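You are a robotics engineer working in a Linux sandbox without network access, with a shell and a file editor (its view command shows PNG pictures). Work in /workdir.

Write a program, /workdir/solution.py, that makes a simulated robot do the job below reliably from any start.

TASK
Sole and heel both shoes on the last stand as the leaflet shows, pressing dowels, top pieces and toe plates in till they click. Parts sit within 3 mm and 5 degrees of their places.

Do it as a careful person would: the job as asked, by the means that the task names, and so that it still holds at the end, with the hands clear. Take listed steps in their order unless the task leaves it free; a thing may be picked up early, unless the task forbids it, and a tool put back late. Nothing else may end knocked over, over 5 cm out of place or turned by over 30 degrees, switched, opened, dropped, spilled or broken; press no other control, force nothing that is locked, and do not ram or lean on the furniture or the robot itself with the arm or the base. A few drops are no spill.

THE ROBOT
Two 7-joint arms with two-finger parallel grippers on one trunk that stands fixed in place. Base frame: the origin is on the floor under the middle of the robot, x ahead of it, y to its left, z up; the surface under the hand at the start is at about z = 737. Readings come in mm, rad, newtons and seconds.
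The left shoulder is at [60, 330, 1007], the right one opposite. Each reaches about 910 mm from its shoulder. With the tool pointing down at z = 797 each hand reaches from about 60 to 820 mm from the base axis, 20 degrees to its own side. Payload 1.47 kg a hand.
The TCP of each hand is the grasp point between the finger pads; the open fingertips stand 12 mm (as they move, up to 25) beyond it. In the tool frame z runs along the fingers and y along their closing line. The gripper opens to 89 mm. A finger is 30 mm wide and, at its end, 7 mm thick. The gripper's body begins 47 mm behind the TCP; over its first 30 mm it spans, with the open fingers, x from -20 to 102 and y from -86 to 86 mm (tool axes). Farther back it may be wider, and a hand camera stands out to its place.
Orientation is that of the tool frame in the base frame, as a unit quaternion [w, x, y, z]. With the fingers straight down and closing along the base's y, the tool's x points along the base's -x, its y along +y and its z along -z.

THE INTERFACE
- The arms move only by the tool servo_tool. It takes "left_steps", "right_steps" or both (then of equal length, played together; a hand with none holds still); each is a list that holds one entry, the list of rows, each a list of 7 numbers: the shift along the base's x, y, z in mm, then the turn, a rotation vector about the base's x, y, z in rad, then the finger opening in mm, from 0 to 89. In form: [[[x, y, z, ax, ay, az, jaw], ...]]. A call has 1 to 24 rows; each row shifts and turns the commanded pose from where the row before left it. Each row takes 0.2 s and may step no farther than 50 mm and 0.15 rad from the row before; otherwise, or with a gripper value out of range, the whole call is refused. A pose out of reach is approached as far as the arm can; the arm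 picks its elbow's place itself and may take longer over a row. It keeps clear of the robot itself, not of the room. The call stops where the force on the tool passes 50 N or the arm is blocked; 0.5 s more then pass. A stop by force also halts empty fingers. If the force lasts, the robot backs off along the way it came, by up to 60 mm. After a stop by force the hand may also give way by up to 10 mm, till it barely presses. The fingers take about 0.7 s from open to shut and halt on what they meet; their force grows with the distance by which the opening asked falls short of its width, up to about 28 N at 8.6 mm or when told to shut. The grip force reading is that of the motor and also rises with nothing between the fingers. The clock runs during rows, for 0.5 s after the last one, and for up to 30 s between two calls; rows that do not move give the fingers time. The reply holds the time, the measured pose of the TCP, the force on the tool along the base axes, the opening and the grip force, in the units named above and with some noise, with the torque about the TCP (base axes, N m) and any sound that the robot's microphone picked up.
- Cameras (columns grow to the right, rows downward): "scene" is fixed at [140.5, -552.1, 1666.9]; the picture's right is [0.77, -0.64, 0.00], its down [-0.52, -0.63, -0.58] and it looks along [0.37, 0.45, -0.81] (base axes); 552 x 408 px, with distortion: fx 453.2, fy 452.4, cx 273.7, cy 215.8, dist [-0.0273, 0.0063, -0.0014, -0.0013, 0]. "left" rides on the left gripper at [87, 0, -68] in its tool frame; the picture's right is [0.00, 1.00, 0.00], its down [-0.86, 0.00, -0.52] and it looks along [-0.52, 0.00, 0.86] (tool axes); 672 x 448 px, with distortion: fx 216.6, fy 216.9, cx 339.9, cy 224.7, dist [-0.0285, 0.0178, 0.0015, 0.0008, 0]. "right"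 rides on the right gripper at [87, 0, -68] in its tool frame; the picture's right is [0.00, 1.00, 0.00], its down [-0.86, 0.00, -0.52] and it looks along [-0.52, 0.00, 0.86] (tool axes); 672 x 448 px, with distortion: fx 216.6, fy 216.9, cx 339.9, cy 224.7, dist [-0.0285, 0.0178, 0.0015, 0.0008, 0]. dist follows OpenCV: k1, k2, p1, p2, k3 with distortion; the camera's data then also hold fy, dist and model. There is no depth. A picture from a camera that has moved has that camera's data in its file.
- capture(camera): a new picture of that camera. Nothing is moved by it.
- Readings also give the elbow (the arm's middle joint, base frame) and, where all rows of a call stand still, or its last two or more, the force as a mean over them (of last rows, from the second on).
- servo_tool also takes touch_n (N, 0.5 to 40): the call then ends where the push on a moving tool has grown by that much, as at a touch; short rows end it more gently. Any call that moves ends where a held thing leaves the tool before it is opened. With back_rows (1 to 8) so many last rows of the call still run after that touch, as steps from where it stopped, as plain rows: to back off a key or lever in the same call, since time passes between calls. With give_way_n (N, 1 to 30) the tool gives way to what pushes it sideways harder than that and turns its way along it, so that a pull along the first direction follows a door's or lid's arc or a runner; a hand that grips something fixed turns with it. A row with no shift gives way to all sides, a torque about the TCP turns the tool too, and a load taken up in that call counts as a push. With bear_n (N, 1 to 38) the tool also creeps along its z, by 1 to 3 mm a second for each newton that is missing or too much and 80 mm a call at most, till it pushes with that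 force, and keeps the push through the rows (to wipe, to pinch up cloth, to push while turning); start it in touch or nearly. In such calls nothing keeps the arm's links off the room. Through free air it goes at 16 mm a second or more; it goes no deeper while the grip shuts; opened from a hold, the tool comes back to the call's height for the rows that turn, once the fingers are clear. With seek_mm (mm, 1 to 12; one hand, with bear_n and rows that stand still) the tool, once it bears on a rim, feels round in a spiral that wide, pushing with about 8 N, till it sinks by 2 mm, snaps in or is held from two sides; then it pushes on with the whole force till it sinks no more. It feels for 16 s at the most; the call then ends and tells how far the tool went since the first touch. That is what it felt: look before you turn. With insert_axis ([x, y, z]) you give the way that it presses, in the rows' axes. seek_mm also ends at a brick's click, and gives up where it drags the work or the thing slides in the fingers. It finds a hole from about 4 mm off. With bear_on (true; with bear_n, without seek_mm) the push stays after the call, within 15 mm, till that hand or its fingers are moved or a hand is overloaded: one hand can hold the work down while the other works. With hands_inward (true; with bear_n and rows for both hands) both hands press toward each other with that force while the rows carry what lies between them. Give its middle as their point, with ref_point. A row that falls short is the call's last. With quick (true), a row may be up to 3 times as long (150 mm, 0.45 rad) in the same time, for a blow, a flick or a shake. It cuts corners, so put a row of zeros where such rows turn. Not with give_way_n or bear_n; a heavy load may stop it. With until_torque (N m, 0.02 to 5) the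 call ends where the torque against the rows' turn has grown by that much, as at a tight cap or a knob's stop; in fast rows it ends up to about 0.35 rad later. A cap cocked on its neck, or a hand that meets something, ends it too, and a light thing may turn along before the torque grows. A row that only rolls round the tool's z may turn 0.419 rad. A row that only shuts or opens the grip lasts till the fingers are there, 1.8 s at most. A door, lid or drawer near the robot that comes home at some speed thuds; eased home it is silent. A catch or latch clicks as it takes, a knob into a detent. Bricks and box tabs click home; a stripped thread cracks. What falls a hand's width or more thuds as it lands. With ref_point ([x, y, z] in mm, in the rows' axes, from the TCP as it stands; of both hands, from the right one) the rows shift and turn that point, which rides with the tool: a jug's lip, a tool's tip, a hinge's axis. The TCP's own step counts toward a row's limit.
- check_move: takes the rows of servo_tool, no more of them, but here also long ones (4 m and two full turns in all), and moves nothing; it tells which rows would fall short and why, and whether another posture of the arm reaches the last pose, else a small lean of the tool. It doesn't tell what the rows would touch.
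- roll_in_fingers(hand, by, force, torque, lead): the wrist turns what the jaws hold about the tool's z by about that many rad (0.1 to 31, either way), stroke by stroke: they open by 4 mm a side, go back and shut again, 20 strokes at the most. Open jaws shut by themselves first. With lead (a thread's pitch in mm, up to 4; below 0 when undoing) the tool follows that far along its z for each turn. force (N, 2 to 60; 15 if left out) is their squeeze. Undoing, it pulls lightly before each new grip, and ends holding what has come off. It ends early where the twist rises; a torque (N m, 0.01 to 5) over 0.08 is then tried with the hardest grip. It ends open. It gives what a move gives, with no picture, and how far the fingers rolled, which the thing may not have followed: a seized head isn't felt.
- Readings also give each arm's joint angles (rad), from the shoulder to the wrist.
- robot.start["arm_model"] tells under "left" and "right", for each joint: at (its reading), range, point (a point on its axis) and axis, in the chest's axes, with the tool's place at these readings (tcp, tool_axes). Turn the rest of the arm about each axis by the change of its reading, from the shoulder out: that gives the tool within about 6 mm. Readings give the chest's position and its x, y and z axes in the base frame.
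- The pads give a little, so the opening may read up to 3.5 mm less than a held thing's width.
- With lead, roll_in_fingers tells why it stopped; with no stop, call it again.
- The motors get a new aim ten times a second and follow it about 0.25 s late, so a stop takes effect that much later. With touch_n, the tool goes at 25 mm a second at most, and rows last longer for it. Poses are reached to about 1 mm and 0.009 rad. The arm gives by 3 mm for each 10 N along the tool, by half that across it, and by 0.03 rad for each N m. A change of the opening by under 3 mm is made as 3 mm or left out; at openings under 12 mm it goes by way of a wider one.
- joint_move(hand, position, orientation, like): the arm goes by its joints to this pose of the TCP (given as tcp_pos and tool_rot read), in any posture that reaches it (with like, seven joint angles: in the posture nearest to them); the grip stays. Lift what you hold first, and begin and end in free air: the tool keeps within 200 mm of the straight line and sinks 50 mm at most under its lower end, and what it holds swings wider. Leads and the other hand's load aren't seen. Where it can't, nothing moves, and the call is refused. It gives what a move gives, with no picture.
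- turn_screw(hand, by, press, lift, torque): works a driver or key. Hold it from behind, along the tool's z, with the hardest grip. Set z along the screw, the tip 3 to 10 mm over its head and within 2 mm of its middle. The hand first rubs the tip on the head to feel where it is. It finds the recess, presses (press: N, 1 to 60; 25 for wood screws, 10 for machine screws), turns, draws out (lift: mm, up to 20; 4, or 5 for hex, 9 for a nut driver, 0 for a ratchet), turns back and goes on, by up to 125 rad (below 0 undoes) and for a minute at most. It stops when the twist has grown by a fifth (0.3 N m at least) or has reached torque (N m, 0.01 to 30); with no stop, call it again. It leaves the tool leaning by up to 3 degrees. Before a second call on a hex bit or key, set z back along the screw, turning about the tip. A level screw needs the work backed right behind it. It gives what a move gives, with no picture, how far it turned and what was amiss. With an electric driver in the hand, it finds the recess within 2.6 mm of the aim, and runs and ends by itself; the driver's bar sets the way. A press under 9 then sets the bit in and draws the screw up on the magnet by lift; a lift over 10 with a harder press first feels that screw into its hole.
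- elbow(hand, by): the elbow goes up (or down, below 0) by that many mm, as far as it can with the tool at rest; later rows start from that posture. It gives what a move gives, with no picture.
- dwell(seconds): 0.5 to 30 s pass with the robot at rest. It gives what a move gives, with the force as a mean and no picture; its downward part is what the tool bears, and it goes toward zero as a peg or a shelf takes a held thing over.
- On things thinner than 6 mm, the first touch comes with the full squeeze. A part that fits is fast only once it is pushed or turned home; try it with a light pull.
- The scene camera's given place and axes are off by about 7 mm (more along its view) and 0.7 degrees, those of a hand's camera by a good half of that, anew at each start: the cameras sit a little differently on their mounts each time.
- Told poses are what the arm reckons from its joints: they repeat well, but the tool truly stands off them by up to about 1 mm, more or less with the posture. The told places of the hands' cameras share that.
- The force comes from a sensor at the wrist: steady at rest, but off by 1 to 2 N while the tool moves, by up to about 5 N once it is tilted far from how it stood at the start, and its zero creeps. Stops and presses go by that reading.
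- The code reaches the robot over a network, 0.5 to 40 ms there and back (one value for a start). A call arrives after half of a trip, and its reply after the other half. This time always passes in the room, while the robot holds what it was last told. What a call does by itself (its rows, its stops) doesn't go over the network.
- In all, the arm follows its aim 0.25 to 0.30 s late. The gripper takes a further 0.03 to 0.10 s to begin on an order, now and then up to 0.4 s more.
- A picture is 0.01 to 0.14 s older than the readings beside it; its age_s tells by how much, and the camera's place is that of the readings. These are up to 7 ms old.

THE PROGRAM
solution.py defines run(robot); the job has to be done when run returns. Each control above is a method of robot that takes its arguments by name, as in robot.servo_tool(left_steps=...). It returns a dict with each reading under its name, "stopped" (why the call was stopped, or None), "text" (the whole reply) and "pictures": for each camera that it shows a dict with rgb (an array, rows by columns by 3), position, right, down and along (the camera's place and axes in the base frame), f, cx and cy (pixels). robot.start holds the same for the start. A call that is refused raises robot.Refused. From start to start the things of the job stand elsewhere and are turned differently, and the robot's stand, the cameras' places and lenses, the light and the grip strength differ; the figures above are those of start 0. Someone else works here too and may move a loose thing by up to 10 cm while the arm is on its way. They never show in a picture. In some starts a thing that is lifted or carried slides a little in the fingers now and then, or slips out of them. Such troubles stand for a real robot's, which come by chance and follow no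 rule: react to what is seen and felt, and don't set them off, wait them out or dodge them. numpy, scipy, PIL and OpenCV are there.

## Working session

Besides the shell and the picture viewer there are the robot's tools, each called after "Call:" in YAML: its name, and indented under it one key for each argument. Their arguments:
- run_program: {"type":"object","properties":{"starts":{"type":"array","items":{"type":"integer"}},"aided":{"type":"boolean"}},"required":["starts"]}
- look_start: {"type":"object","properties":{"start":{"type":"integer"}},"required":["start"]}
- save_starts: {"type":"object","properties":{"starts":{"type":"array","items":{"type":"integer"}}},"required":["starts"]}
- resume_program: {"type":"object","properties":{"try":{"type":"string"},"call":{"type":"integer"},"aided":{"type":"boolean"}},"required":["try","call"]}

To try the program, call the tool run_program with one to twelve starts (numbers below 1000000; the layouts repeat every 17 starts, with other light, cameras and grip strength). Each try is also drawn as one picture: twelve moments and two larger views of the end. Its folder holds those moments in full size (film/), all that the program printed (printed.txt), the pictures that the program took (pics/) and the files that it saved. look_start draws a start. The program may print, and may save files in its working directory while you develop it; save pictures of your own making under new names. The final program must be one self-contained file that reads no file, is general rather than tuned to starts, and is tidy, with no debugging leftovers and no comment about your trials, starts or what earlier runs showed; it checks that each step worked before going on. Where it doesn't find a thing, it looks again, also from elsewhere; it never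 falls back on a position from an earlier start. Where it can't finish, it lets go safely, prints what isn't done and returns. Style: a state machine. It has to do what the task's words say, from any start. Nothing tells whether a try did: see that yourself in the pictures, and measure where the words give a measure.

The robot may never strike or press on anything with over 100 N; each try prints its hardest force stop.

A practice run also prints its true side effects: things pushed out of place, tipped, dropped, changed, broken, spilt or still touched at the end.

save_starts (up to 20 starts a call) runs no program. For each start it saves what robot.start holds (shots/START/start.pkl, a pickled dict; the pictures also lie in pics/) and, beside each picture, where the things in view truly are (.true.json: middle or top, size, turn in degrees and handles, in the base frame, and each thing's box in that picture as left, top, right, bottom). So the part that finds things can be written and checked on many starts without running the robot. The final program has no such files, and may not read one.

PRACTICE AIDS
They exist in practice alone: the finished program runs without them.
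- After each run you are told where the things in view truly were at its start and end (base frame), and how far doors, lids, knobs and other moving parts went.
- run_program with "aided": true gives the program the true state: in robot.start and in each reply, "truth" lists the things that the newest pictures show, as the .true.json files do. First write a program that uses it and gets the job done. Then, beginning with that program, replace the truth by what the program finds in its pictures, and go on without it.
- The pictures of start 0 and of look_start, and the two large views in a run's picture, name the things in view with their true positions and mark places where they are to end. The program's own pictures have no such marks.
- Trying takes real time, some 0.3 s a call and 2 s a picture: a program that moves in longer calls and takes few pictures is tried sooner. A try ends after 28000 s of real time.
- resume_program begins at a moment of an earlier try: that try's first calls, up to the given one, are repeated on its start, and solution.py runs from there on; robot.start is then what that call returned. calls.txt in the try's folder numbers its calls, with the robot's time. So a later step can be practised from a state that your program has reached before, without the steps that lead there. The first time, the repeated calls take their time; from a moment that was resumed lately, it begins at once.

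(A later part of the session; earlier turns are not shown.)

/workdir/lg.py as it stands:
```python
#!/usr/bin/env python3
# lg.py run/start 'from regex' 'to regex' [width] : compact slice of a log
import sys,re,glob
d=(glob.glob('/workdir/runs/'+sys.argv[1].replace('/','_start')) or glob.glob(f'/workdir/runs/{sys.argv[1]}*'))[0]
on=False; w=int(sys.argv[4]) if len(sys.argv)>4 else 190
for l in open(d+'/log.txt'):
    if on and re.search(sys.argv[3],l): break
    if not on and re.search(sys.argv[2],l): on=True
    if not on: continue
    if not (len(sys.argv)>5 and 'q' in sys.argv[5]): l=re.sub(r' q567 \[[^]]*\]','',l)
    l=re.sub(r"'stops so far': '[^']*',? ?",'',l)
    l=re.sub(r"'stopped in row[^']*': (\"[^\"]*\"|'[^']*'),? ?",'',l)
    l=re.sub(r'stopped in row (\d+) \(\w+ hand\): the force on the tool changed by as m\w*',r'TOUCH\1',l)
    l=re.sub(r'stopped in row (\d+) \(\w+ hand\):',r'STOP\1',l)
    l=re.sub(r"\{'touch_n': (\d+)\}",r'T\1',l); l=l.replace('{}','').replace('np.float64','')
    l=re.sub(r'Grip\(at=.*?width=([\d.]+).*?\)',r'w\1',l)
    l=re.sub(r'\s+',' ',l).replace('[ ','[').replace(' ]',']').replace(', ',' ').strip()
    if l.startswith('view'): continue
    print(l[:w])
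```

View /workdir/runs/051_start62/film.png

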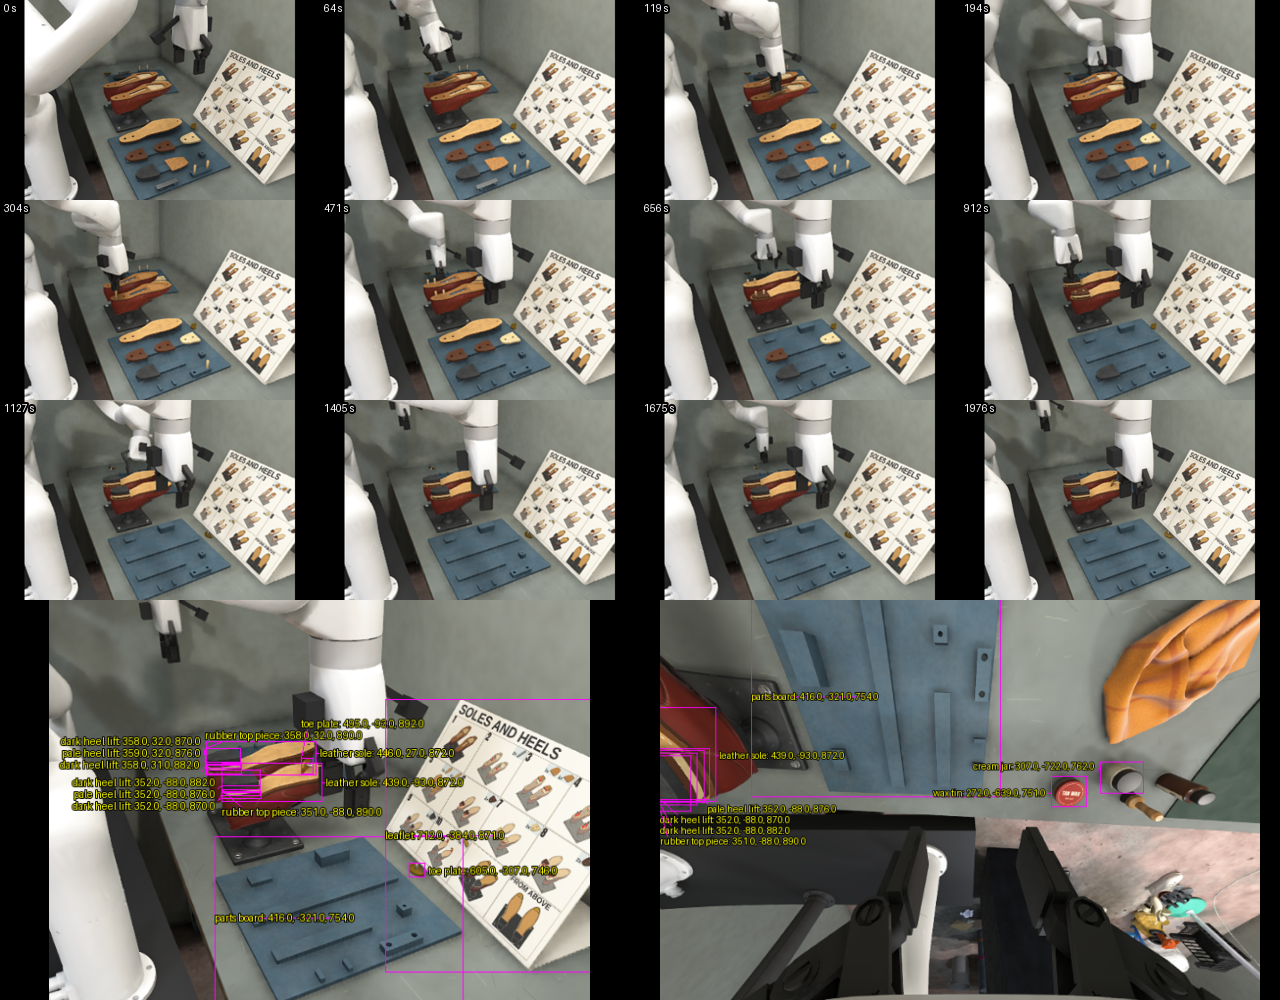

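```bash
cd /workdir && ./lg.py 051/62 '== find \[18\]' 'NOTHING' 190 | grep -v '^#' | head -230
```

```text
== find [18] toe plate right call 498 real 1031
== plan [18] toe plate right call 498 real 1031
== approach [18] toe plate right call 498 real 1032
plan right cost 46 w20.9 (False 0 0 0) pick [581.13 -247.81 772.95] yaw 49.7 tilt 180.0 put [546.78 -103.15 911.12] yaw -93.3 tilt 180.0
fit toe plate v[87] q0.94 s1.00 [579.14 -248.99 752.57] yaw 139.9 tilt 0.6 d [-2.74 -0.55 -1.11] [-0.52 -0.3 0.24]
fit toe plate v[87 88] q0.91 s1.00 [581.21 -249.11 754.42] yaw 140.0 tilt 2.3 d [2.1 -0.17 1.82] [-1.42 -0.91 0.07]
fit toe plate v[87 88] q0.89 s1.00 [581.26 -249.14 754.61] yaw 140.0 tilt 0.0 d [0. 0.04 0.23] [-0.03 0.01 0.05]
== grasp [18] toe plate right call 503 real 1039
== carry [18] toe plate right call 506 real 1044
>>> Setback: STOP9 the held thing left the tool; the commanded pose is now the measured one
== recover [18] toe plate right call 507 real 1046
== find [18] toe plate right call 509 real 1048
== search [18] toe plate right call 509 real 1048
fit mat v[89 90] q0.53 s0.07 [573.8 232.54 745.64] yaw -11.0 tilt 0.0 d [0.05 0.52 0.08] [-0.03 0. -0.]
fit mat v[89 90] q0.55 s0.07 [573.1 233.58 745.55] yaw -10.7 tilt 0.0 d [-0.66 1.57 -0.] [0. -0. 0.31]
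fit mat v[89 90] q0.90 s0.51 [416.01 -320.74 745.64] yaw -1.6 tilt 0.1 d [0.18 -0.31 0.3] [0.04 0.08 -0.04]
fit mat v[89 90] q0.91 s0.50 [414.42 -320.98 745.45] yaw -1.6 tilt 0.1 d [-1.4 -0.54 0.12] [0.08 -0.05 -0.03]
locate toe plate v[89 90] 1.4s [606.02 -308.02 736.24] yaw 161.3 tilt 180.0
== find [18] toe plate right call 514 real 1058
== plan [18] toe plate right call 514 real 1058
== approach [18] toe plate right call 522 real 1069
plan left cost 113 w40.0 (False 0 0 0) pick [455.34 432.79 771.19] yaw -114.3 tilt 180.0 put [540.79 -102.81 910.01] yaw -3.3 tilt 180.0
>>> HOLD l 113 40 (0 0 0 0)
fit toe plate v[91] q0.90 s1.00 [454.86 427.03 751.79] yaw -114.8 tilt 0.8 d [1.53 -1.2 -1.22] [-0.03 0.79 -0.56]
fit toe plate v[91 92] q0.91 s1.00 [453.15 427.08 754.25] yaw -114.5 tilt 0.3 d [-1.68 0.05 2.46] [0.16 -0.5 0.3]
fit toe plate v[91 92] q0.91 s1.00 [453.14 427.1 754.24] yaw -114.7 tilt 0.0 d [-0.01 0.02 -0.01] [0. 0. -0.18]
== grasp [18] toe plate right call 526 real 1074
== carry [18] toe plate right call 533 real 1081
>>> Setback: STOP7 the held thing left the tool; the commanded pose is now the measured one
== recover [18] toe plate right call 534 real 1083
== find [18] toe plate right call 536 real 1085
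== search [18] toe plate right call 536 real 1085
fit mat v[93 94] q0.75 s0.57 [572.51 230.57 745.58] yaw -11.1 tilt 0.1 d [-1.24 -1.45 0.02] [0.08 -0.1 -0.09]
fit mat v[93 94] q0.76 s0.57 [572.47 230.39 745.57] yaw -11.1 tilt 0.1 d [-1.28 -1.63 0.01] [0.07 -0.1 -0.11]
fit mat v[93 94] q0.00 s0.00 [415.82 -320.44 745.34] yaw -1.6 tilt 0.0 d [0. 0. 0.] [0. 0. 0.]
fit mat v[93 94] q0.00 s0.00 [415.82 -320.44 745.34] yaw -1.6 tilt 0.0 d [0. 0. 0.] [0. 0. 0.]
locate toe plate v[93 94] 2.0s
== find [18] toe plate right call 541 real 1095
== search [18] toe plate right call 541 real 1095
fit mat v[95 96] q0.87 s0.67 [572.74 231.5 745.42] yaw -11.0 tilt 0.2 d [-1.01 -0.51 -0.13] [0.15 -0.16 -0.06]
fit mat v[95 96] q0.87 s0.67 [572.6 231.5 745.42] yaw -11.1 tilt 0.2 d [-1.15 -0.51 -0.13] [0.15 -0.15 -0.08]
fit mat v[95 96] q0.00 s0.00 [415.82 -320.44 745.34] yaw -1.6 tilt 0.0 d [0. 0. 0.] [0. 0. 0.]
fit mat v[95 96] q0.00 s0.00 [415.82 -320.44 745.34] yaw -1.6 tilt 0.0 d [0. 0. 0.] [0. 0. 0.]
locate toe plate v[95 96] 3.4s
== find [18] toe plate right call 545 real 1104
== search [18] toe plate right call 545 real 1104
fit mat v[97 98] q0.54 s0.07 [573.77 232.44 745.62] yaw -11.0 tilt 0.0 d [0.01 0.42 0.06] [-0.02 0. -0.01]
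fit mat v[97 98] q0.54 s0.07 [573.42 233.24 745.55] yaw -10.9 tilt 0.0 d [-0.33 1.23 -0.] [0. -0. 0.11]
fit mat v[97 98] q0.95 s0.52 [414.38 -320.42 745.45] yaw -1.7 tilt 0.1 d [-1.44 0.02 0.11] [0.04 -0.09 -0.1]
fit mat v[97 98] q0.94 s0.52 [414.36 -320.92 745.43] yaw -1.7 tilt 0.1 d [-1.46 -0.48 0.1] [0.08 -0.05 -0.1]
locate toe plate v[97 98] 1.5s [605.56 -307.15 741.04] yaw 161.2 tilt 180.0
== find [18] toe plate right call 561 real 1120
== search [18] toe plate right call 561 real 1120
fit mat v[99 100] q0.39 s0.27 [573.68 232.08 745.56] yaw -11.0 tilt 0.0 d [-0.08 0.07 0.01] [-0. 0. -0.03]
fit mat v[99 100] q0.38 s0.27 [572.55 232.37 745.56] yaw -10.6 tilt 0.0 d [-1.21 0.35 0.01] [0. -0. 0.41]
fit mat v[99 100] q0.84 s0.79 [416.24 -320.75 745.56] yaw -1.7 tilt 0.1 d [0.41 -0.31 0.22] [-0. 0.09 -0.1]
fit mat v[99 100] q0.88 s0.79 [414.48 -321.15 745.37] yaw -1.6 tilt 0.1 d [-1.33 -0.72 0.03] [-0. -0.06 -0.08]
locate toe plate v[99 100] 2.5s [605.69 -307.25 741.85] yaw 160.4 tilt 180.0
== find [18] toe plate right call 565 real 1128
== search [18] toe plate right call 565 real 1128
fit mat v[101 102] q0.89 s0.20 [573.96 232.5 745.67] yaw -10.9 tilt 0.0 d [0.21 0.48 0.12] [0.01 -0.02 0.1]
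fit mat v[101 102] q0.87 s0.20 [574.09 233.21 745.56] yaw -10.8 tilt 0.0 d [0.33 1.19 0.01] [0.01 0.01 0.13]
fit mat v[101 102] q0.96 s0.40 [414.72 -320.63 745.51] yaw -1.7 tilt 0.0 d [-1.1 -0.2 0.17] [0.02 -0.02 -0.13]
fit mat v[101 102] q0.96 s0.40 [414.57 -320.61 745.45] yaw -1.7 tilt 0.0 d [-1.25 -0.17 0.11] [0.02 -0. -0.14]
locate toe plate v[101 102] 1.7s [605.41 -307.06 738.94] yaw 160.5 tilt 180.0
== find [18] toe plate right call 571 real 1135
== search [18] toe plate right call 571 real 1135
fit mat v[103 104] q0.78 s0.25 [573.3 230.82 745.64] yaw -10.9 tilt 0.0 d [-0.45 -1.19 0.09] [0.02 -0.01 0.06]
fit mat v[103 104] q0.78 s0.25 [573.21 230.65 745.58] yaw -10.9 tilt 0.0 d [-0.55 -1.37 0.03] [0.01 -0.01 0.04]
fit mat v[103 104] q0.00 s0.00 [415.82 -320.44 745.34] yaw -1.6 tilt 0.0 d [0. 0. 0.] [0. 0. 0.]
fit mat v[103 104] q0.00 s0.00 [415.82 -320.44 745.34] yaw -1.6 tilt 0.0 d [0. 0. 0.] [0. 0. 0.]
locate toe plate v[103 104] 0.8s
== find [18] toe plate right call 582 real 1146
== search [18] toe plate right call 582 real 1147
fit mat v[105 106] q0.96 s0.39 [573.35 232.34 745.86] yaw -11.0 tilt 0.1 d [-0.41 0.33 0.31] [-0.04 0.06 0.02]
fit mat v[105 106] q0.96 s0.39 [573.27 232.36 745.86] yaw -10.9 tilt 0.1 d [-0.49 0.34 0.3] [-0.04 0.04 0.04]
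fit mat v[105 106] q0.26 s0.96 [415.26 -320.42 745.31] yaw -1.7 tilt 0.0 d [-0.56 0.01 -0.03] [0. 0.01 -0.11]
fit mat v[105 106] q0.25 s0.96 [414.89 -320.75 745.32] yaw -1.8 tilt 0.0 d [-0.94 -0.31 -0.02] [-0.01 0.01 -0.25]
locate toe plate v[105 106] 0.0s
== find [18] toe plate right call 586 real 1152
== search [18] toe plate right call 586 real 1152
fit mat v[107 108] q0.43 s0.96 [573.68 232.47 745.66] yaw -11.0 tilt 0.0 d [-0.08 0.45 0.11] [-0.02 -0.02 0.01]
fit mat v[107 108] q0.44 s0.96 [573.89 233.85 745.55] yaw -10.9 tilt 0.0 d [0.14 1.84 -0.] [0.01 -0.01 0.05]
fit mat v[107 108] q0.96 s0.32 [416.12 -320.65 745.66] yaw -1.7 tilt 0.0 d [0.29 -0.22 0.33] [0.04 0.01 -0.09]
fit mat v[107 108] q0.96 s0.32 [416.11 -320.66 745.66] yaw -1.7 tilt 0.0 d [0.29 -0.23 0.33] [0.04 0.01 -0.1]
locate toe plate v[107 108] 0.0s
== find [18] toe plate right call 591 real 1161
== search [18] toe plate right call 591 real 1161
fit mat v[109 110] q0.00 s0.00 [573.76 232.02 745.55] yaw -11.0 tilt 0.0 d [0. 0. 0.] [0. 0. -0.]
fit mat v[109 110] q0.00 s0.00 [573.76 232.02 745.55] yaw -11.0 tilt 0.0 d [0. 0. 0.] [0. 0. -0.]
fit mat v[109 110] q0.95 s0.63 [415.77 -320.24 745.56] yaw -1.6 tilt 0.0 d [-0.05 0.2 0.22] [0.05 -0. -0.06]
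fit mat v[109 110] q0.95 s0.63 [415.77 -320.23 745.55] yaw -1.6 tilt 0.0 d [-0.05 0.21 0.22] [0.05 -0. -0.07]
locate toe plate v[109 110] 4.3s
== find [18] toe plate right call 600 real 1175
== search [18] toe plate right call 600 real 1176
fit mat v[111 112] q0.00 s0.00 [573.76 232.02 745.55] yaw -11.0 tilt 0.0 d [0. 0. 0.] [0. 0. -0.]
fit mat v[111 112] q0.00 s0.00 [573.76 232.02 745.55] yaw -11.0 tilt 0.0 d [0. 0. 0.] [0. 0. -0.]
fit mat v[111 112] q0.93 s0.33 [415.39 -320.17 745.51] yaw -1.6 tilt 0.0 d [-0.43 0.26 0.18] [-0.02 0.02 -0.05]
fit mat v[111 112] q0.94 s0.33 [415.3 -320.13 745.49] yaw -1.6 tilt 0.0 d [-0.52 0.31 0.15] [-0.01 0.01 -0.06]
locate toe plate v[111 112] 12.1s
== find [18] toe plate right call 606 real 1198
== search [18] toe plate right call 606 real 1198
fit mat v[113 114] q0.00 s0.00 [573.76 232.02 745.55] yaw -11.0 tilt 0.0 d [0. 0. 0.] [0. 0. -0.]
fit mat v[113 114] q0.00 s0.00 [573.76 232.02 745.55] yaw -11.0 tilt 0.0 d [0. 0. 0.] [0. 0. -0.]
fit mat v[113 114] q0.93 s0.28 [415.49 -320.23 745.49] yaw -1.7 tilt 0.0 d [-0.33 0.21 0.15] [-0.03 0. -0.11]
fit mat v[113 114] q0.93 s0.28 [415.48 -320.21 745.46] yaw -1.7 tilt 0.0 d [-0.34 0.23 0.13] [-0.02 -0.01 -0.14]
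locate toe plate v[113 114] 13.0s
== find [18] toe plate right call 612 real 1226
== search [18] toe plate right call 612 real 1226
fit mat v[115 116] q0.00 s0.00 [573.76 232.02 745.55] yaw -11.0 tilt 0.0 d [0. 0. 0.] [0. 0. -0.]
fit mat v[115 116] q0.00 s0.00 [573.76 232.02 745.55] yaw -11.0 tilt 0.0 d [0. 0. 0.] [0. 0. -0.]
fit mat v[115 116] q0.71 s0.06 [415.8 -319.81 745.44] yaw -1.6 tilt 0.0 d [-0.02 0.63 0.1] [-0.03 -0. 0.]
fit mat v[115 116] q0.76 s0.06 [416.24 -318.14 745.34] yaw -1.7 tilt 0.0 d [0.42 2.3 -0.] [0. 0. -0.1]
locate toe plate v[115 116] 8.3s
== find [18] toe plate right call 620 real 1250
== search [18] toe plate right call 620 real 1250
fit mat v[117 118] q0.00 s0.00 [573.76 232.02 745.55] yaw -11.0 tilt 0.0 d [0. 0. 0.] [0. 0. -0.]
fit mat v[117 118] q0.00 s0.00 [573.76 232.02 745.55] yaw -11.0 tilt 0.0 d [0. 0. 0.] [0. 0. -0.]
fit mat v[117 118] q0.78 s0.11 [415.84 -319.53 745.55] yaw -1.6 tilt 0.1 d [0.02 0.9 0.22] [-0.06 0.02 -0.04]
fit mat v[117 118] q0.78 s0.11 [416.12 -318.52 745.37] yaw -1.6 tilt 0.0 d [0.3 1.92 0.03] [-0.01 0. -0.04]
locate toe plate v[117 118] 14.6s
== find [18] toe plate right call 625 real 1275
== search [18] toe plate right call 625 real 1275
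fit mat v[119 120] q0.00 s0.00 [573.76 232.02 745.55] yaw -11.0 tilt 0.0 d [0. 0. 0.] [0. 0. -0.]
fit mat v[119 120] q0.00 s0.00 [573.76 232.02 745.55] yaw -11.0 tilt 0.0 d [0. 0. 0.] [0. 0. -0.]
fit mat v[119 120] q0.85 s0.10 [416.02 -319.84 745.43] yaw -1.6 tilt 0.0 d [0.2 0.6 0.09] [-0.03 0.01 -0.02]
fit mat v[119 120] q0.84 s0.10 [416.28 -318.84 745.34] yaw -1.7 tilt 0.0 d [0.46 1.59 -0.] [0. 0. -0.09]
locate toe plate v[119 120] 12.1s
== find [18] toe plate right call 629 real 1297
== search [18] toe plate right call 629 real 1297
fit mat v[121 122] q0.00 s0.00 [573.76 232.02 745.55] yaw -11.0 tilt 0.0 d [0. 0. 0.] [0. 0. -0.]
fit mat v[121 122] q0.00 s0.00 [573.76 232.02 745.55] yaw -11.0 tilt 0.0 d [0. 0. 0.] [0. 0. -0.]
fit mat v[121 122] q0.89 s0.14 [416.1 -319.72 745.44] yaw -1.6 tilt 0.0 d [0.27 0.71 0.1] [-0.03 0.01 -0.06]
fit mat v[121 122] q0.89 s0.14 [416.41 -318.92 745.34] yaw -1.7 tilt 0.0 d [0.58 1.52 0.] [-0. 0. -0.14]
locate toe plate v[121 122] 11.8s
== find [18] toe plate right call 633 real 1318
== search [18] toe plate right call 633 real 1318
fit mat v[123 124] q0.00 s0.00 [573.76 232.02 745.55] yaw -11.0 tilt 0.0 d [0. 0. 0.] [0. 0. -0.]
fit mat v[123 124] q0.00 s0.00 [573.76 232.02 745.55] yaw -11.0 tilt 0.0 d [0. 0. 0.] [0. 0. -0.]
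fit mat v[123 124] q0.88 s0.16 [415.23 -319.61 745.77] yaw -1.6 tilt 0.1 d [-0.59 0.82 0.44] [-0.1 0.01 -0.09]
fit mat v[123 124] q0.87 s0.16 [415.09 -318.91 745.66] yaw -1.6 tilt 0.1 d [-0.73 1.52 0.32] [-0.07 -0.01 -0.08]
locate toe plate v[123 124] 12.5s
== find [18] toe plate right call 637 real 1340
== search [18] toe plate right call 637 real 1342
fit mat v[125 126] q0.90 s0.65 [573.7 232.62 745.91] yaw -11.0 tilt 0.1 d [-0.06 0.6 0.35] [-0.07 0.07 0.01]
fit mat v[125 126] q0.90 s0.65 [573.7 232.68 745.89] yaw -11.0 tilt 0.1 d [-0.07 0.66 0.34] [-0.07 0.07 0.01]
fit mat v[125 126] q0.46 s0.08 [415.81 -320.96 745.4] yaw -1.6 tilt 0.0 d [-0.01 -0.52 0.06] [0.02 -0.01 -0.03]
fit mat v[125 126] q0.46 s0.08 [415.79 -321.56 745.34] yaw -1.6 tilt 0.0 d [-0.03 -1.12 0.] [0. -0. -0.08]
locate toe plate v[125 126] 0.0s
== find [18] toe plate right call 643 real 1359
== search [18] toe plate right call 643 real 1361
fit mat v[127 128] q0.93 s0.56 [574.36 232.57 745.63] yaw -11.1 tilt 0.1 d [0.61 0.55 0.08] [-0.05 -0.05 -0.16]
fit mat v[127 128] q0.93 s0.56 [574.46 232.62 745.61] yaw -11.2 tilt 0.1 d [0.71 0.6 0.06] [-0.06 -0.04 -0.18]
fit mat v[127 128] q0.25 s0.13 [415.94 -320.42 745.33] yaw -1.6 tilt 0.0 d [0.12 0.01 -0.01] [-0. -0. -0.02]
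fit mat v[127 128] q0.27 s0.14 [416.1 -320.39 745.34] yaw -1.6 tilt 0.0 d [0.28 0.04 -0.] [-0. 0. -0.]
locate toe plate v[127 128] 0.0s
== find [18] toe plate right call 660 real 1379
== search [18] toe plate right call 660 real 1380
fit mat v[129 130] q0.00 s0.04 [573.76 232.02 745.55] yaw -11.0 tilt 0.0 d [0. 0. 0.] [0. 0. -0.]
fit mat v[129 130] q0.00 s0.04 [573.76 232.02 745.55] yaw -11.0 tilt 0.0 d [0. 0. 0.] [0. 0. -0.]
fit mat v[129 130] q0.93 s0.65 [415.64 -320.18 745.39] yaw -1.7 tilt 0.1 d [-0.18 0.26 0.05] [0.06 -0.03 -0.1]
fit mat v[129 130] q0.85 s0.65 [415.56 -320.7 745.43] yaw -1.5 tilt 0.2 d [-0.25 -0.26 0.09] [0.14 -0.11 0.07]
locate toe plate v[129 130] 0.0s
== find [18] toe plate right call 694 real 1406
== search [18] toe plate right call 694 real 1407
fit mat v[131 132] q0.80 s0.59 [572.94 230.55 745.76] yaw -11.0 tilt 0.1 d [-0.82 -1.46 0.21] [0.15 0. -0.04]
fit mat v[131 132] q0.80 s0.59 [572.86 230.37 745.71] yaw -11.0 tilt 0.1 d [-0.9 -1.64 0.16] [0.15 -0.01 -0.04]
fit mat v[131 132] q0.00 s0.00 [415.82 -320.44 745.34] yaw -1.6 tilt 0.0 d [0. 0. 0.] [0. 0. 0.]
fit mat v[131 132] q0.00 s0.00 [415.82 -320.44 745.34] yaw -1.6 tilt 0.0 d [0. 0. 0.] [0. 0. 0.]
locate toe plate v[131 132] 1.5s [507.7 517.17 748.19] yaw -133.5 tilt 53.1
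== find [18] toe plate right call 707 real 1424
== plan [18] toe plate right call 707 real 1424
== approach [18] toe plate right call 707 real 1464
plan left cost 47 w0.0 (False 0 0 0) pick [475.27 528.3 761.65] yaw -3.3 tilt 180.0 put [515.2 526. 761.65] yaw -3.3 tilt 180.0
>>> HOLD l 47 0 (0 0 0 0) via slide
fit toe plate v[133] q0.92 s1.00 [508.04 517.46 747.51] yaw -132.8 tilt 55.9 d [0.35 0.26 -0.57] [-2.05 1.93 0.64]
>>> tight
fit toe plate v[133 134] q0.96 s1.00 [507.97 517.04 748.36] yaw -136.9 tilt 57.4 d [-0.09 -0.41 0.91] [-2.69 -0.42 -0.72]
fit toe plate v[133 134] q0.77 s1.00 [508.16 516.97 748.97] yaw -136.9 tilt 53.1 d [0.21 -0.05 0.45] [-0.05 0.08 0.01]
== slide [18] toe plate right call 711 real 1482
== start_afresh [18] toe plate right call 716 real 1489
== recover [18] toe plate right call 716 real 1489
== find [18] toe plate right call 716 real 1489
== search [18] toe plate right call 716 real 1489
>>> tight
fit mat v[135 136] q0.67 s0.28 [572.9 230.82 745.62] yaw -10.9 tilt 0.0 d [-0.85 -1.2 0.06] [0.02 0.01 0.03]
fit mat v[135 136] q0.68 s0.27 [572.78 230.68 745.55] yaw -11.0 tilt 0.0 d [-0.98 -1.33 -0.] [-0. 0. 0.02]
fit mat v[135 136] q0.00 s0.00 [415.82 -320.44 745.34] yaw -1.6 tilt 0.0 d [0. 0. 0.] [0. 0. 0.]
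fit mat v[135 136] q0.00 s0.00 [415.82 -320.44 745.34] yaw -1.6 tilt 0.0 d [0. 0. 0.] [0. 0. 0.]
locate toe plate v[135 136] 0.8s
== find [18] toe plate right call 723 real 1495
== search [18] toe plate right call 723 real 1495
== find [18] toe plate right call 723 real 1495
== search [18] toe plate right call 723 real 1495
fit mat v[137 138] q0.77 s0.60 [572.89 230.78 745.52] yaw -11.0 tilt 0.1 d [-0.86 -1.23 -0.03] [0.07 -0.09 -0.06]
fit mat v[137 138] q0.77 s0.60 [572.85 230.71 745.52] yaw -11.1 tilt 0.1 d [-0.9 -1.31 -0.03] [0.07 -0.09 -0.08]
fit mat v[137 138] q0.00 s0.00 [415.82 -320.44 745.34] yaw -1.6 tilt 0.0 d [0. 0. 0.] [0. 0. 0.]
fit mat v[137 138] q0.00 s0.00 [415.82 -320.44 745.34] yaw -1.6 tilt 0.0 d [0. 0. 0.] [0. 0. 0.]
locate toe plate v[137 138] 1.0s [535.41 516.19 747.04] yaw 108.6 tilt 89.7
== find [18] toe plate right call 727 real 1500
== plan [18] toe plate right call 727 real 1500
== approach [18] toe plate right call 727 real 1535
plan left cost 121 w39.89667852887732 (False 0 0 0) pick [533.45 516. 761.68] yaw 1.3 tilt 180.0 put [504.18 -104.49 910.1] yaw -48.1 tilt 178.9
>>> HOLD l 121 40 (0 0 0 0) via set down
fit toe plate v[139] q0.57 s1.00 [534.55 516.19 746.08] yaw 120.0 tilt 89.4 d [-0.86 -0. -0.97] [-0.04 -0.27 0.11]
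>>> Setback: the toe plate is not where it was
== recover [18] toe plate right call 729 real 1551
== find [18] toe plate right call 729 real 1551
== search [18] toe plate right call 729 real 1551
fit mat v[140 141] q0.70 s0.31 [572.76 230.98 745.66] yaw -11.0 tilt 0.0 d [-1. -1.04 0.11] [0.03 -0. 0.01]
fit mat v[140 141] q0.70 s0.31 [572.63 230.74 745.59] yaw -11.0 tilt 0.0 d [-1.13 -1.27 0.04] [0.01 -0. -0.02]
fit mat v[140 141] q0.00 s0.00 [415.82 -320.44 745.34] yaw -1.6 tilt 0.0 d [0. 0. 0.] [0. 0. 0.]
fit mat v[140 141] q0.00 s0.00 [415.82 -320.44 745.34] yaw -1.6 tilt 0.0 d [0. 0. 0.] [0. 0. 0.]
locate toe plate v[140 141] 0.5s [531.31 516.08 749.33] yaw 90.7 tilt 90.0
== find [18] toe plate right call 734 real 1556
== plan [18] toe plate right call 734 real 1556
== approach [18] toe plate right call 734 real 1591
plan left cost 134 w39.98807673151589 (False 0 0 0) pick [532.97 516.04 762.51] yaw 173.1 tilt 178.8 put [505.1 -103.97 908.62] yaw -57.0 tilt 178.1
>>> HOLD l 134 40 (0 0 0 0) via set down
fit toe plate v[142] q0.85 s1.00 [530.99 515.69 747.69] yaw 79.3 tilt 89.6 d [-0.32 -0.43 -1.65] [0.04 0.41 -1.05]
>>> tight
fit toe plate v[142 143] q0.88 s1.00 [531.22 515.52 747.34] yaw 9.4 tilt 89.1 d [0.24 -0.2 -0.36] [2.08 0.52 0.44]
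fit toe plate v[142 143] q0.88 s1.00 [531.32 515.51 747.19] yaw 82.3 tilt 90.0 d [0.08 -0.01 -0.12] [-0.05 0.03 -0.06]
>>> Setback: the toe plate does not lie as it seemed to
== recover [18] toe plate right call 739 real 1611
== find [18] toe plate right call 739 real 1611
== plan [18] toe plate right call 739 real 1611
== approach [18] toe plate right call 739 real 1646
plan left cost 119 w39.90418124174181 (False 0 0 0) pick [533.32 515.52 761.82] yaw -0.2 tilt 180.0 put [504.35 -104.16 910.08] yaw -49.6 tilt 179.8
>>> HOLD l 119 40 (0 0 0 0) via set downException ignored on flushing sys.stdout:
BrokenPipeError: [Errno 32] Broken pipe
```

```bash
cd /workdir && ./lg.py 051/62 '== approach \[18\] toe plate right call 739' 'NOTHING' 170 2>/dev/null | grep -v '^#' | grep -v 'fit mat' | grep -v '^== \(find\|plan\|recover\|search\|start_af\)' | head -120
```

```text
== approach [18] toe plate right call 739 real 1646
plan left cost 119 w39.90418124174181 (False 0 0 0) pick [533.32 515.52 761.82] yaw -0.2 tilt 180.0 put [504.35 -104.16 910.08] yaw -49.6 tilt 179.8
>>> HOLD l 119 40 (0 0 0 0) via set down
fit toe plate v[144] q0.55 s1.00 [534.66 516.02 746.5] yaw 155.5 tilt 89.6 d [-0.67 0.44 -0.7] [-0. -0.44 -0.21]
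>>> Setback: the toe plate is not where it was
locate toe plate v[145 146] 0.8s [531.83 516.18 749.07] yaw 91.5 tilt 90.0
== approach [18] toe plate right call 746 real 1705
plan left cost 134 w39.98426740932564 (False 0 0 0) pick [533.54 515.93 762.4] yaw 172.7 tilt 179.0 put [505.42 -103.63 908.75] yaw -57.5 tilt 177.0
>>> HOLD l 134 40 (0 0 0 0) via set down
fit toe plate v[147] q0.87 s1.00 [530.87 515.97 747.54] yaw 83.2 tilt 89.6 d [-0.95 -0.26 -1.54] [0.08 0.4 -1.41]
>>> tight
fit toe plate v[147 148] q0.88 s1.00 [531.3 515.88 747.48] yaw 8.1 tilt 89.0 d [0.44 -0.12 -0.08] [3.15 0.65 0.69]
fit toe plate v[147 148] q0.87 s1.00 [531.37 515.86 747.36] yaw 60.0 tilt 90.0 d [0.05 -0.02 -0.09] [0.07 0.03 -0.01]
>>> Setback: the toe plate does not lie as it seemed to
== approach [18] toe plate right call 750 real 1761
plan left cost 135 w39.947965863432046 (False 0 0 0) pick [533.27 515.85 761.99] yaw 171.3 tilt 179.8 put [490.63 -88.55 910.08] yaw -58.2 tilt 179.8
>>> HOLD l 135 40 (0 0 0 0) via set down
fit toe plate v[149] q0.82 s1.00 [535.45 516.08 746.46] yaw 14.3 tilt 90.4 d [0.09 0.14 -0.88] [-0.05 0.37 0.12]
fit toe plate v[149 150] q0.86 s1.00 [535.31 515.85 747.1] yaw 28.8 tilt 90.7 d [-0.13 -0.22 0.65] [-0.29 0.32 -0.06]
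fit toe plate v[149 150] q0.87 s1.00 [535.37 515.85 747.05] yaw 88.8 tilt 90.0 d [0.04 0.01 -0.07] [-0.14 0.02 -0.09]
== grasp [18] toe plate right call 754 real 1782
== carry [18] toe plate right call 761 real 1790
== set_down [18] toe plate right call 761 real 1790
locate toe plate v[151 152] 1.0s [492.31 -91.08 891.] yaw -137.0 tilt 90.0
== approach [18] toe plate right call 773 real 1854
plan right cost 55 w39.903640356704784 (False 0 0 0) pick [490.99 -89.58 905.63] yaw -46.4 tilt 180.0 put [504.83 -89.16 909.86] yaw 42.9 tilt 179.7
>>> HOLD r 55 40 (0 0 0 0) via set down
fit toe plate v[153] q0.90 s1.00 [492.24 -90.3 890.7] yaw 162.5 tilt 89.6 d [-0.07 0.78 -0.32] [-0.31 -0.22 -0.05]
fit toe plate v[153 154] q0.90 s1.00 [492.08 -90.77 891.29] yaw 149.6 tilt 89.2 d [-0.17 -0.46 0.58] [-0.3 -0.32 -0.01]
fit toe plate v[153 154] q0.90 s1.00 [492.04 -90.7 891.17] yaw -168.0 tilt 90.0 d [-0.02 0.06 -0.09] [-0.16 0.13 0.08]
>>> Setback: the toe plate does not lie as it seemed to
== approach [18] toe plate right call 777 real 1885
plan right cost 53 w39.89651329649763 (False 0 0 0) pick [490.7 -89.22 905.8] yaw -48.1 tilt 180.0 put [489.29 -103.12 909.87] yaw 41.2 tilt 179.9
>>> HOLD r 53 40 (0 0 0 0) via set down
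fit toe plate v[155] q0.90 s1.00 [489.25 -87.66 890.85] yaw 141.5 tilt 90.2 d [-0.09 0.08 -0.31] [-0.14 -0.1 0.05]
fit toe plate v[155 156] q0.92 s1.00 [489.28 -87.62 891.21] yaw 103.5 tilt 90.5 d [0.02 0.05 0.37] [-0.39 0.04 0.02]
fit toe plate v[155 156] q0.92 s1.00 [489.25 -87.58 891.16] yaw 45.2 tilt 90.0 d [-0.02 0.04 -0.06] [-0.11 0.09 0.04]
== grasp [18] toe plate right call 781 real 1898
== carry [18] toe plate right call 788 real 1916
== set_down [18] toe plate right call 788 real 1916
locate toe plate v[157 158] 1.6s [488.03 -104.04 890.88] yaw -50.8 tilt 90.1
== approach [18] toe plate right call 798 real 1961
plan right cost 56 w39.9016827819853 (False 0 0 0) pick [489.39 -102.55 905.57] yaw 40.2 tilt 180.0 put [490.64 -87.97 909.91] yaw -49.1 tilt 178.4
>>> HOLD r 56 40 (0 0 0 0) via set down
fit toe plate v[159] q0.89 s1.00 [487.34 -104.33 890.4] yaw -66.6 tilt 90.5 d [-0.69 -0.29 -0.47] [0.12 -0.43 -0.1]
fit toe plate v[159 160] q0.89 s1.00 [487.76 -104.45 890.75] yaw -144.1 tilt 90.8 d [0.39 -0.1 0.36] [-0.9 -1.29 0.14]
fit toe plate v[159 160] q0.89 s1.00 [487.67 -104.53 890.65] yaw 146.5 tilt 90.0 d [-0.08 -0.06 -0.13] [-0.01 -0.06 0.06]
== grasp [18] toe plate right call 802 real 1975
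== carry [18] toe plate right call 808 real 2005
== set_down [18] toe plate right call 808 real 2005
locate toe plate v[161 162] 1.0s [492.14 -89.79 891.12] yaw 49.2 tilt 90.0
== approach [18] toe plate right call 817 real 2051
plan right cost 54 w39.89790859238178 (False 0 0 0) pick [490.79 -88.32 905.75] yaw -47.5 tilt 180.0 put [504.95 -89.28 909.87] yaw 42.4 tilt 179.8
>>> HOLD r 54 40 (0 0 0 0) via set down
fit toe plate v[163] q0.91 s1.00 [492.08 -89.16 890.61] yaw 103.2 tilt 89.6 d [-0.06 0.64 -0.52] [-0.27 -0.21 -0.04]
fit toe plate v[163 164] q0.92 s1.00 [491.9 -89.61 891.32] yaw 159.2 tilt 89.2 d [-0.19 -0.45 0.7] [0.09 -0.71 -0.06]
fit toe plate v[163 164] q0.91 s1.00 [491.85 -89.57 891.21] yaw -143.7 tilt 90.0 d [-0.04 0.04 -0.08] [-0.08 0.04 0.04]
>>> Setback: the toe plate does not lie as it seemed to
== approach [18] toe plate right call 821 real 2081
plan right cost 53 w39.89582957686952 (False 0 0 0) pick [490.56 -88.05 905.84] yaw -47.9 tilt 180.0 put [489.22 -103.04 909.87] yaw 42.1 tilt 179.7
>>> HOLD r 53 40 (0 0 0 0) via set down
fit toe plate v[165] q0.90 s1.00 [489.27 -86.39 890.98] yaw -170.5 tilt 90.2 d [0.08 0.2 -0.23] [-0.14 -0.03 -0.07]
fit toe plate v[165 166] q0.91 s1.00 [489.19 -86.53 891.34] yaw 173.7 tilt 90.4 d [-0.09 -0.14 0.37] [-0.11 -0.32 -0.02]
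fit toe plate v[165 166] q0.91 s1.00 [489.15 -86.49 891.29] yaw -141.5 tilt 90.0 d [-0.03 0.03 -0.07] [-0.05 0.02 0.03]
== grasp [18] toe plate right call 825 real 2094
== carry [18] toe plate right call 831 real 2118
== set_down [18] toe plate right call 831 real 2118
locate toe plate v[167 168] 1.4s [488.13 -104.19 890.59] yaw 133.7 tilt 90.1
== approach [18] toe plate right call 841 real 2163
plan right cost 58 w39.904008454779955 (False 0 0 0) pick [489.88 -103.12 905.41] yaw 42.3 tilt 180.0 put [489.34 -89.14 910.01] yaw -48.2 tilt 177.2
>>> HOLD r 58 40 (0 0 0 0) via set down
fit toe plate v[169] q0.88 s1.00 [487.63 -104.39 890.97] yaw 143.5 tilt 90.5 d [-0.52 -0.19 0.39] [0.36 -0.25 0.64]
fit toe plate v[169 170] q0.88 s1.00 [487.92 -104.8 890.93] yaw -146.2 tilt 91.0 d [0.32 -0.45 -0.02] [2.21 1.33 -0.42]
fit toe plate v[169 170] q0.88 s1.00 [487.81 -104.88 890.8] yaw 139.6 tilt 90.0 d [-0.1 -0.06 -0.16] [-0.1 -0.14 0.08]
== grasp [18] toe plate right call 845 real 2176
== carry [18] toe plate right call 850 real 2221
== set_down [18] toe plate right call 850 real 2221
== give_up [18] toe plate right call 859 real 2250
>>> Not done: toe plate (right shoe) toe plate (left shoe)
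== finish [18] toe plate right call 859 real 2250
>>> calls 860 pics 170 real 2253
```

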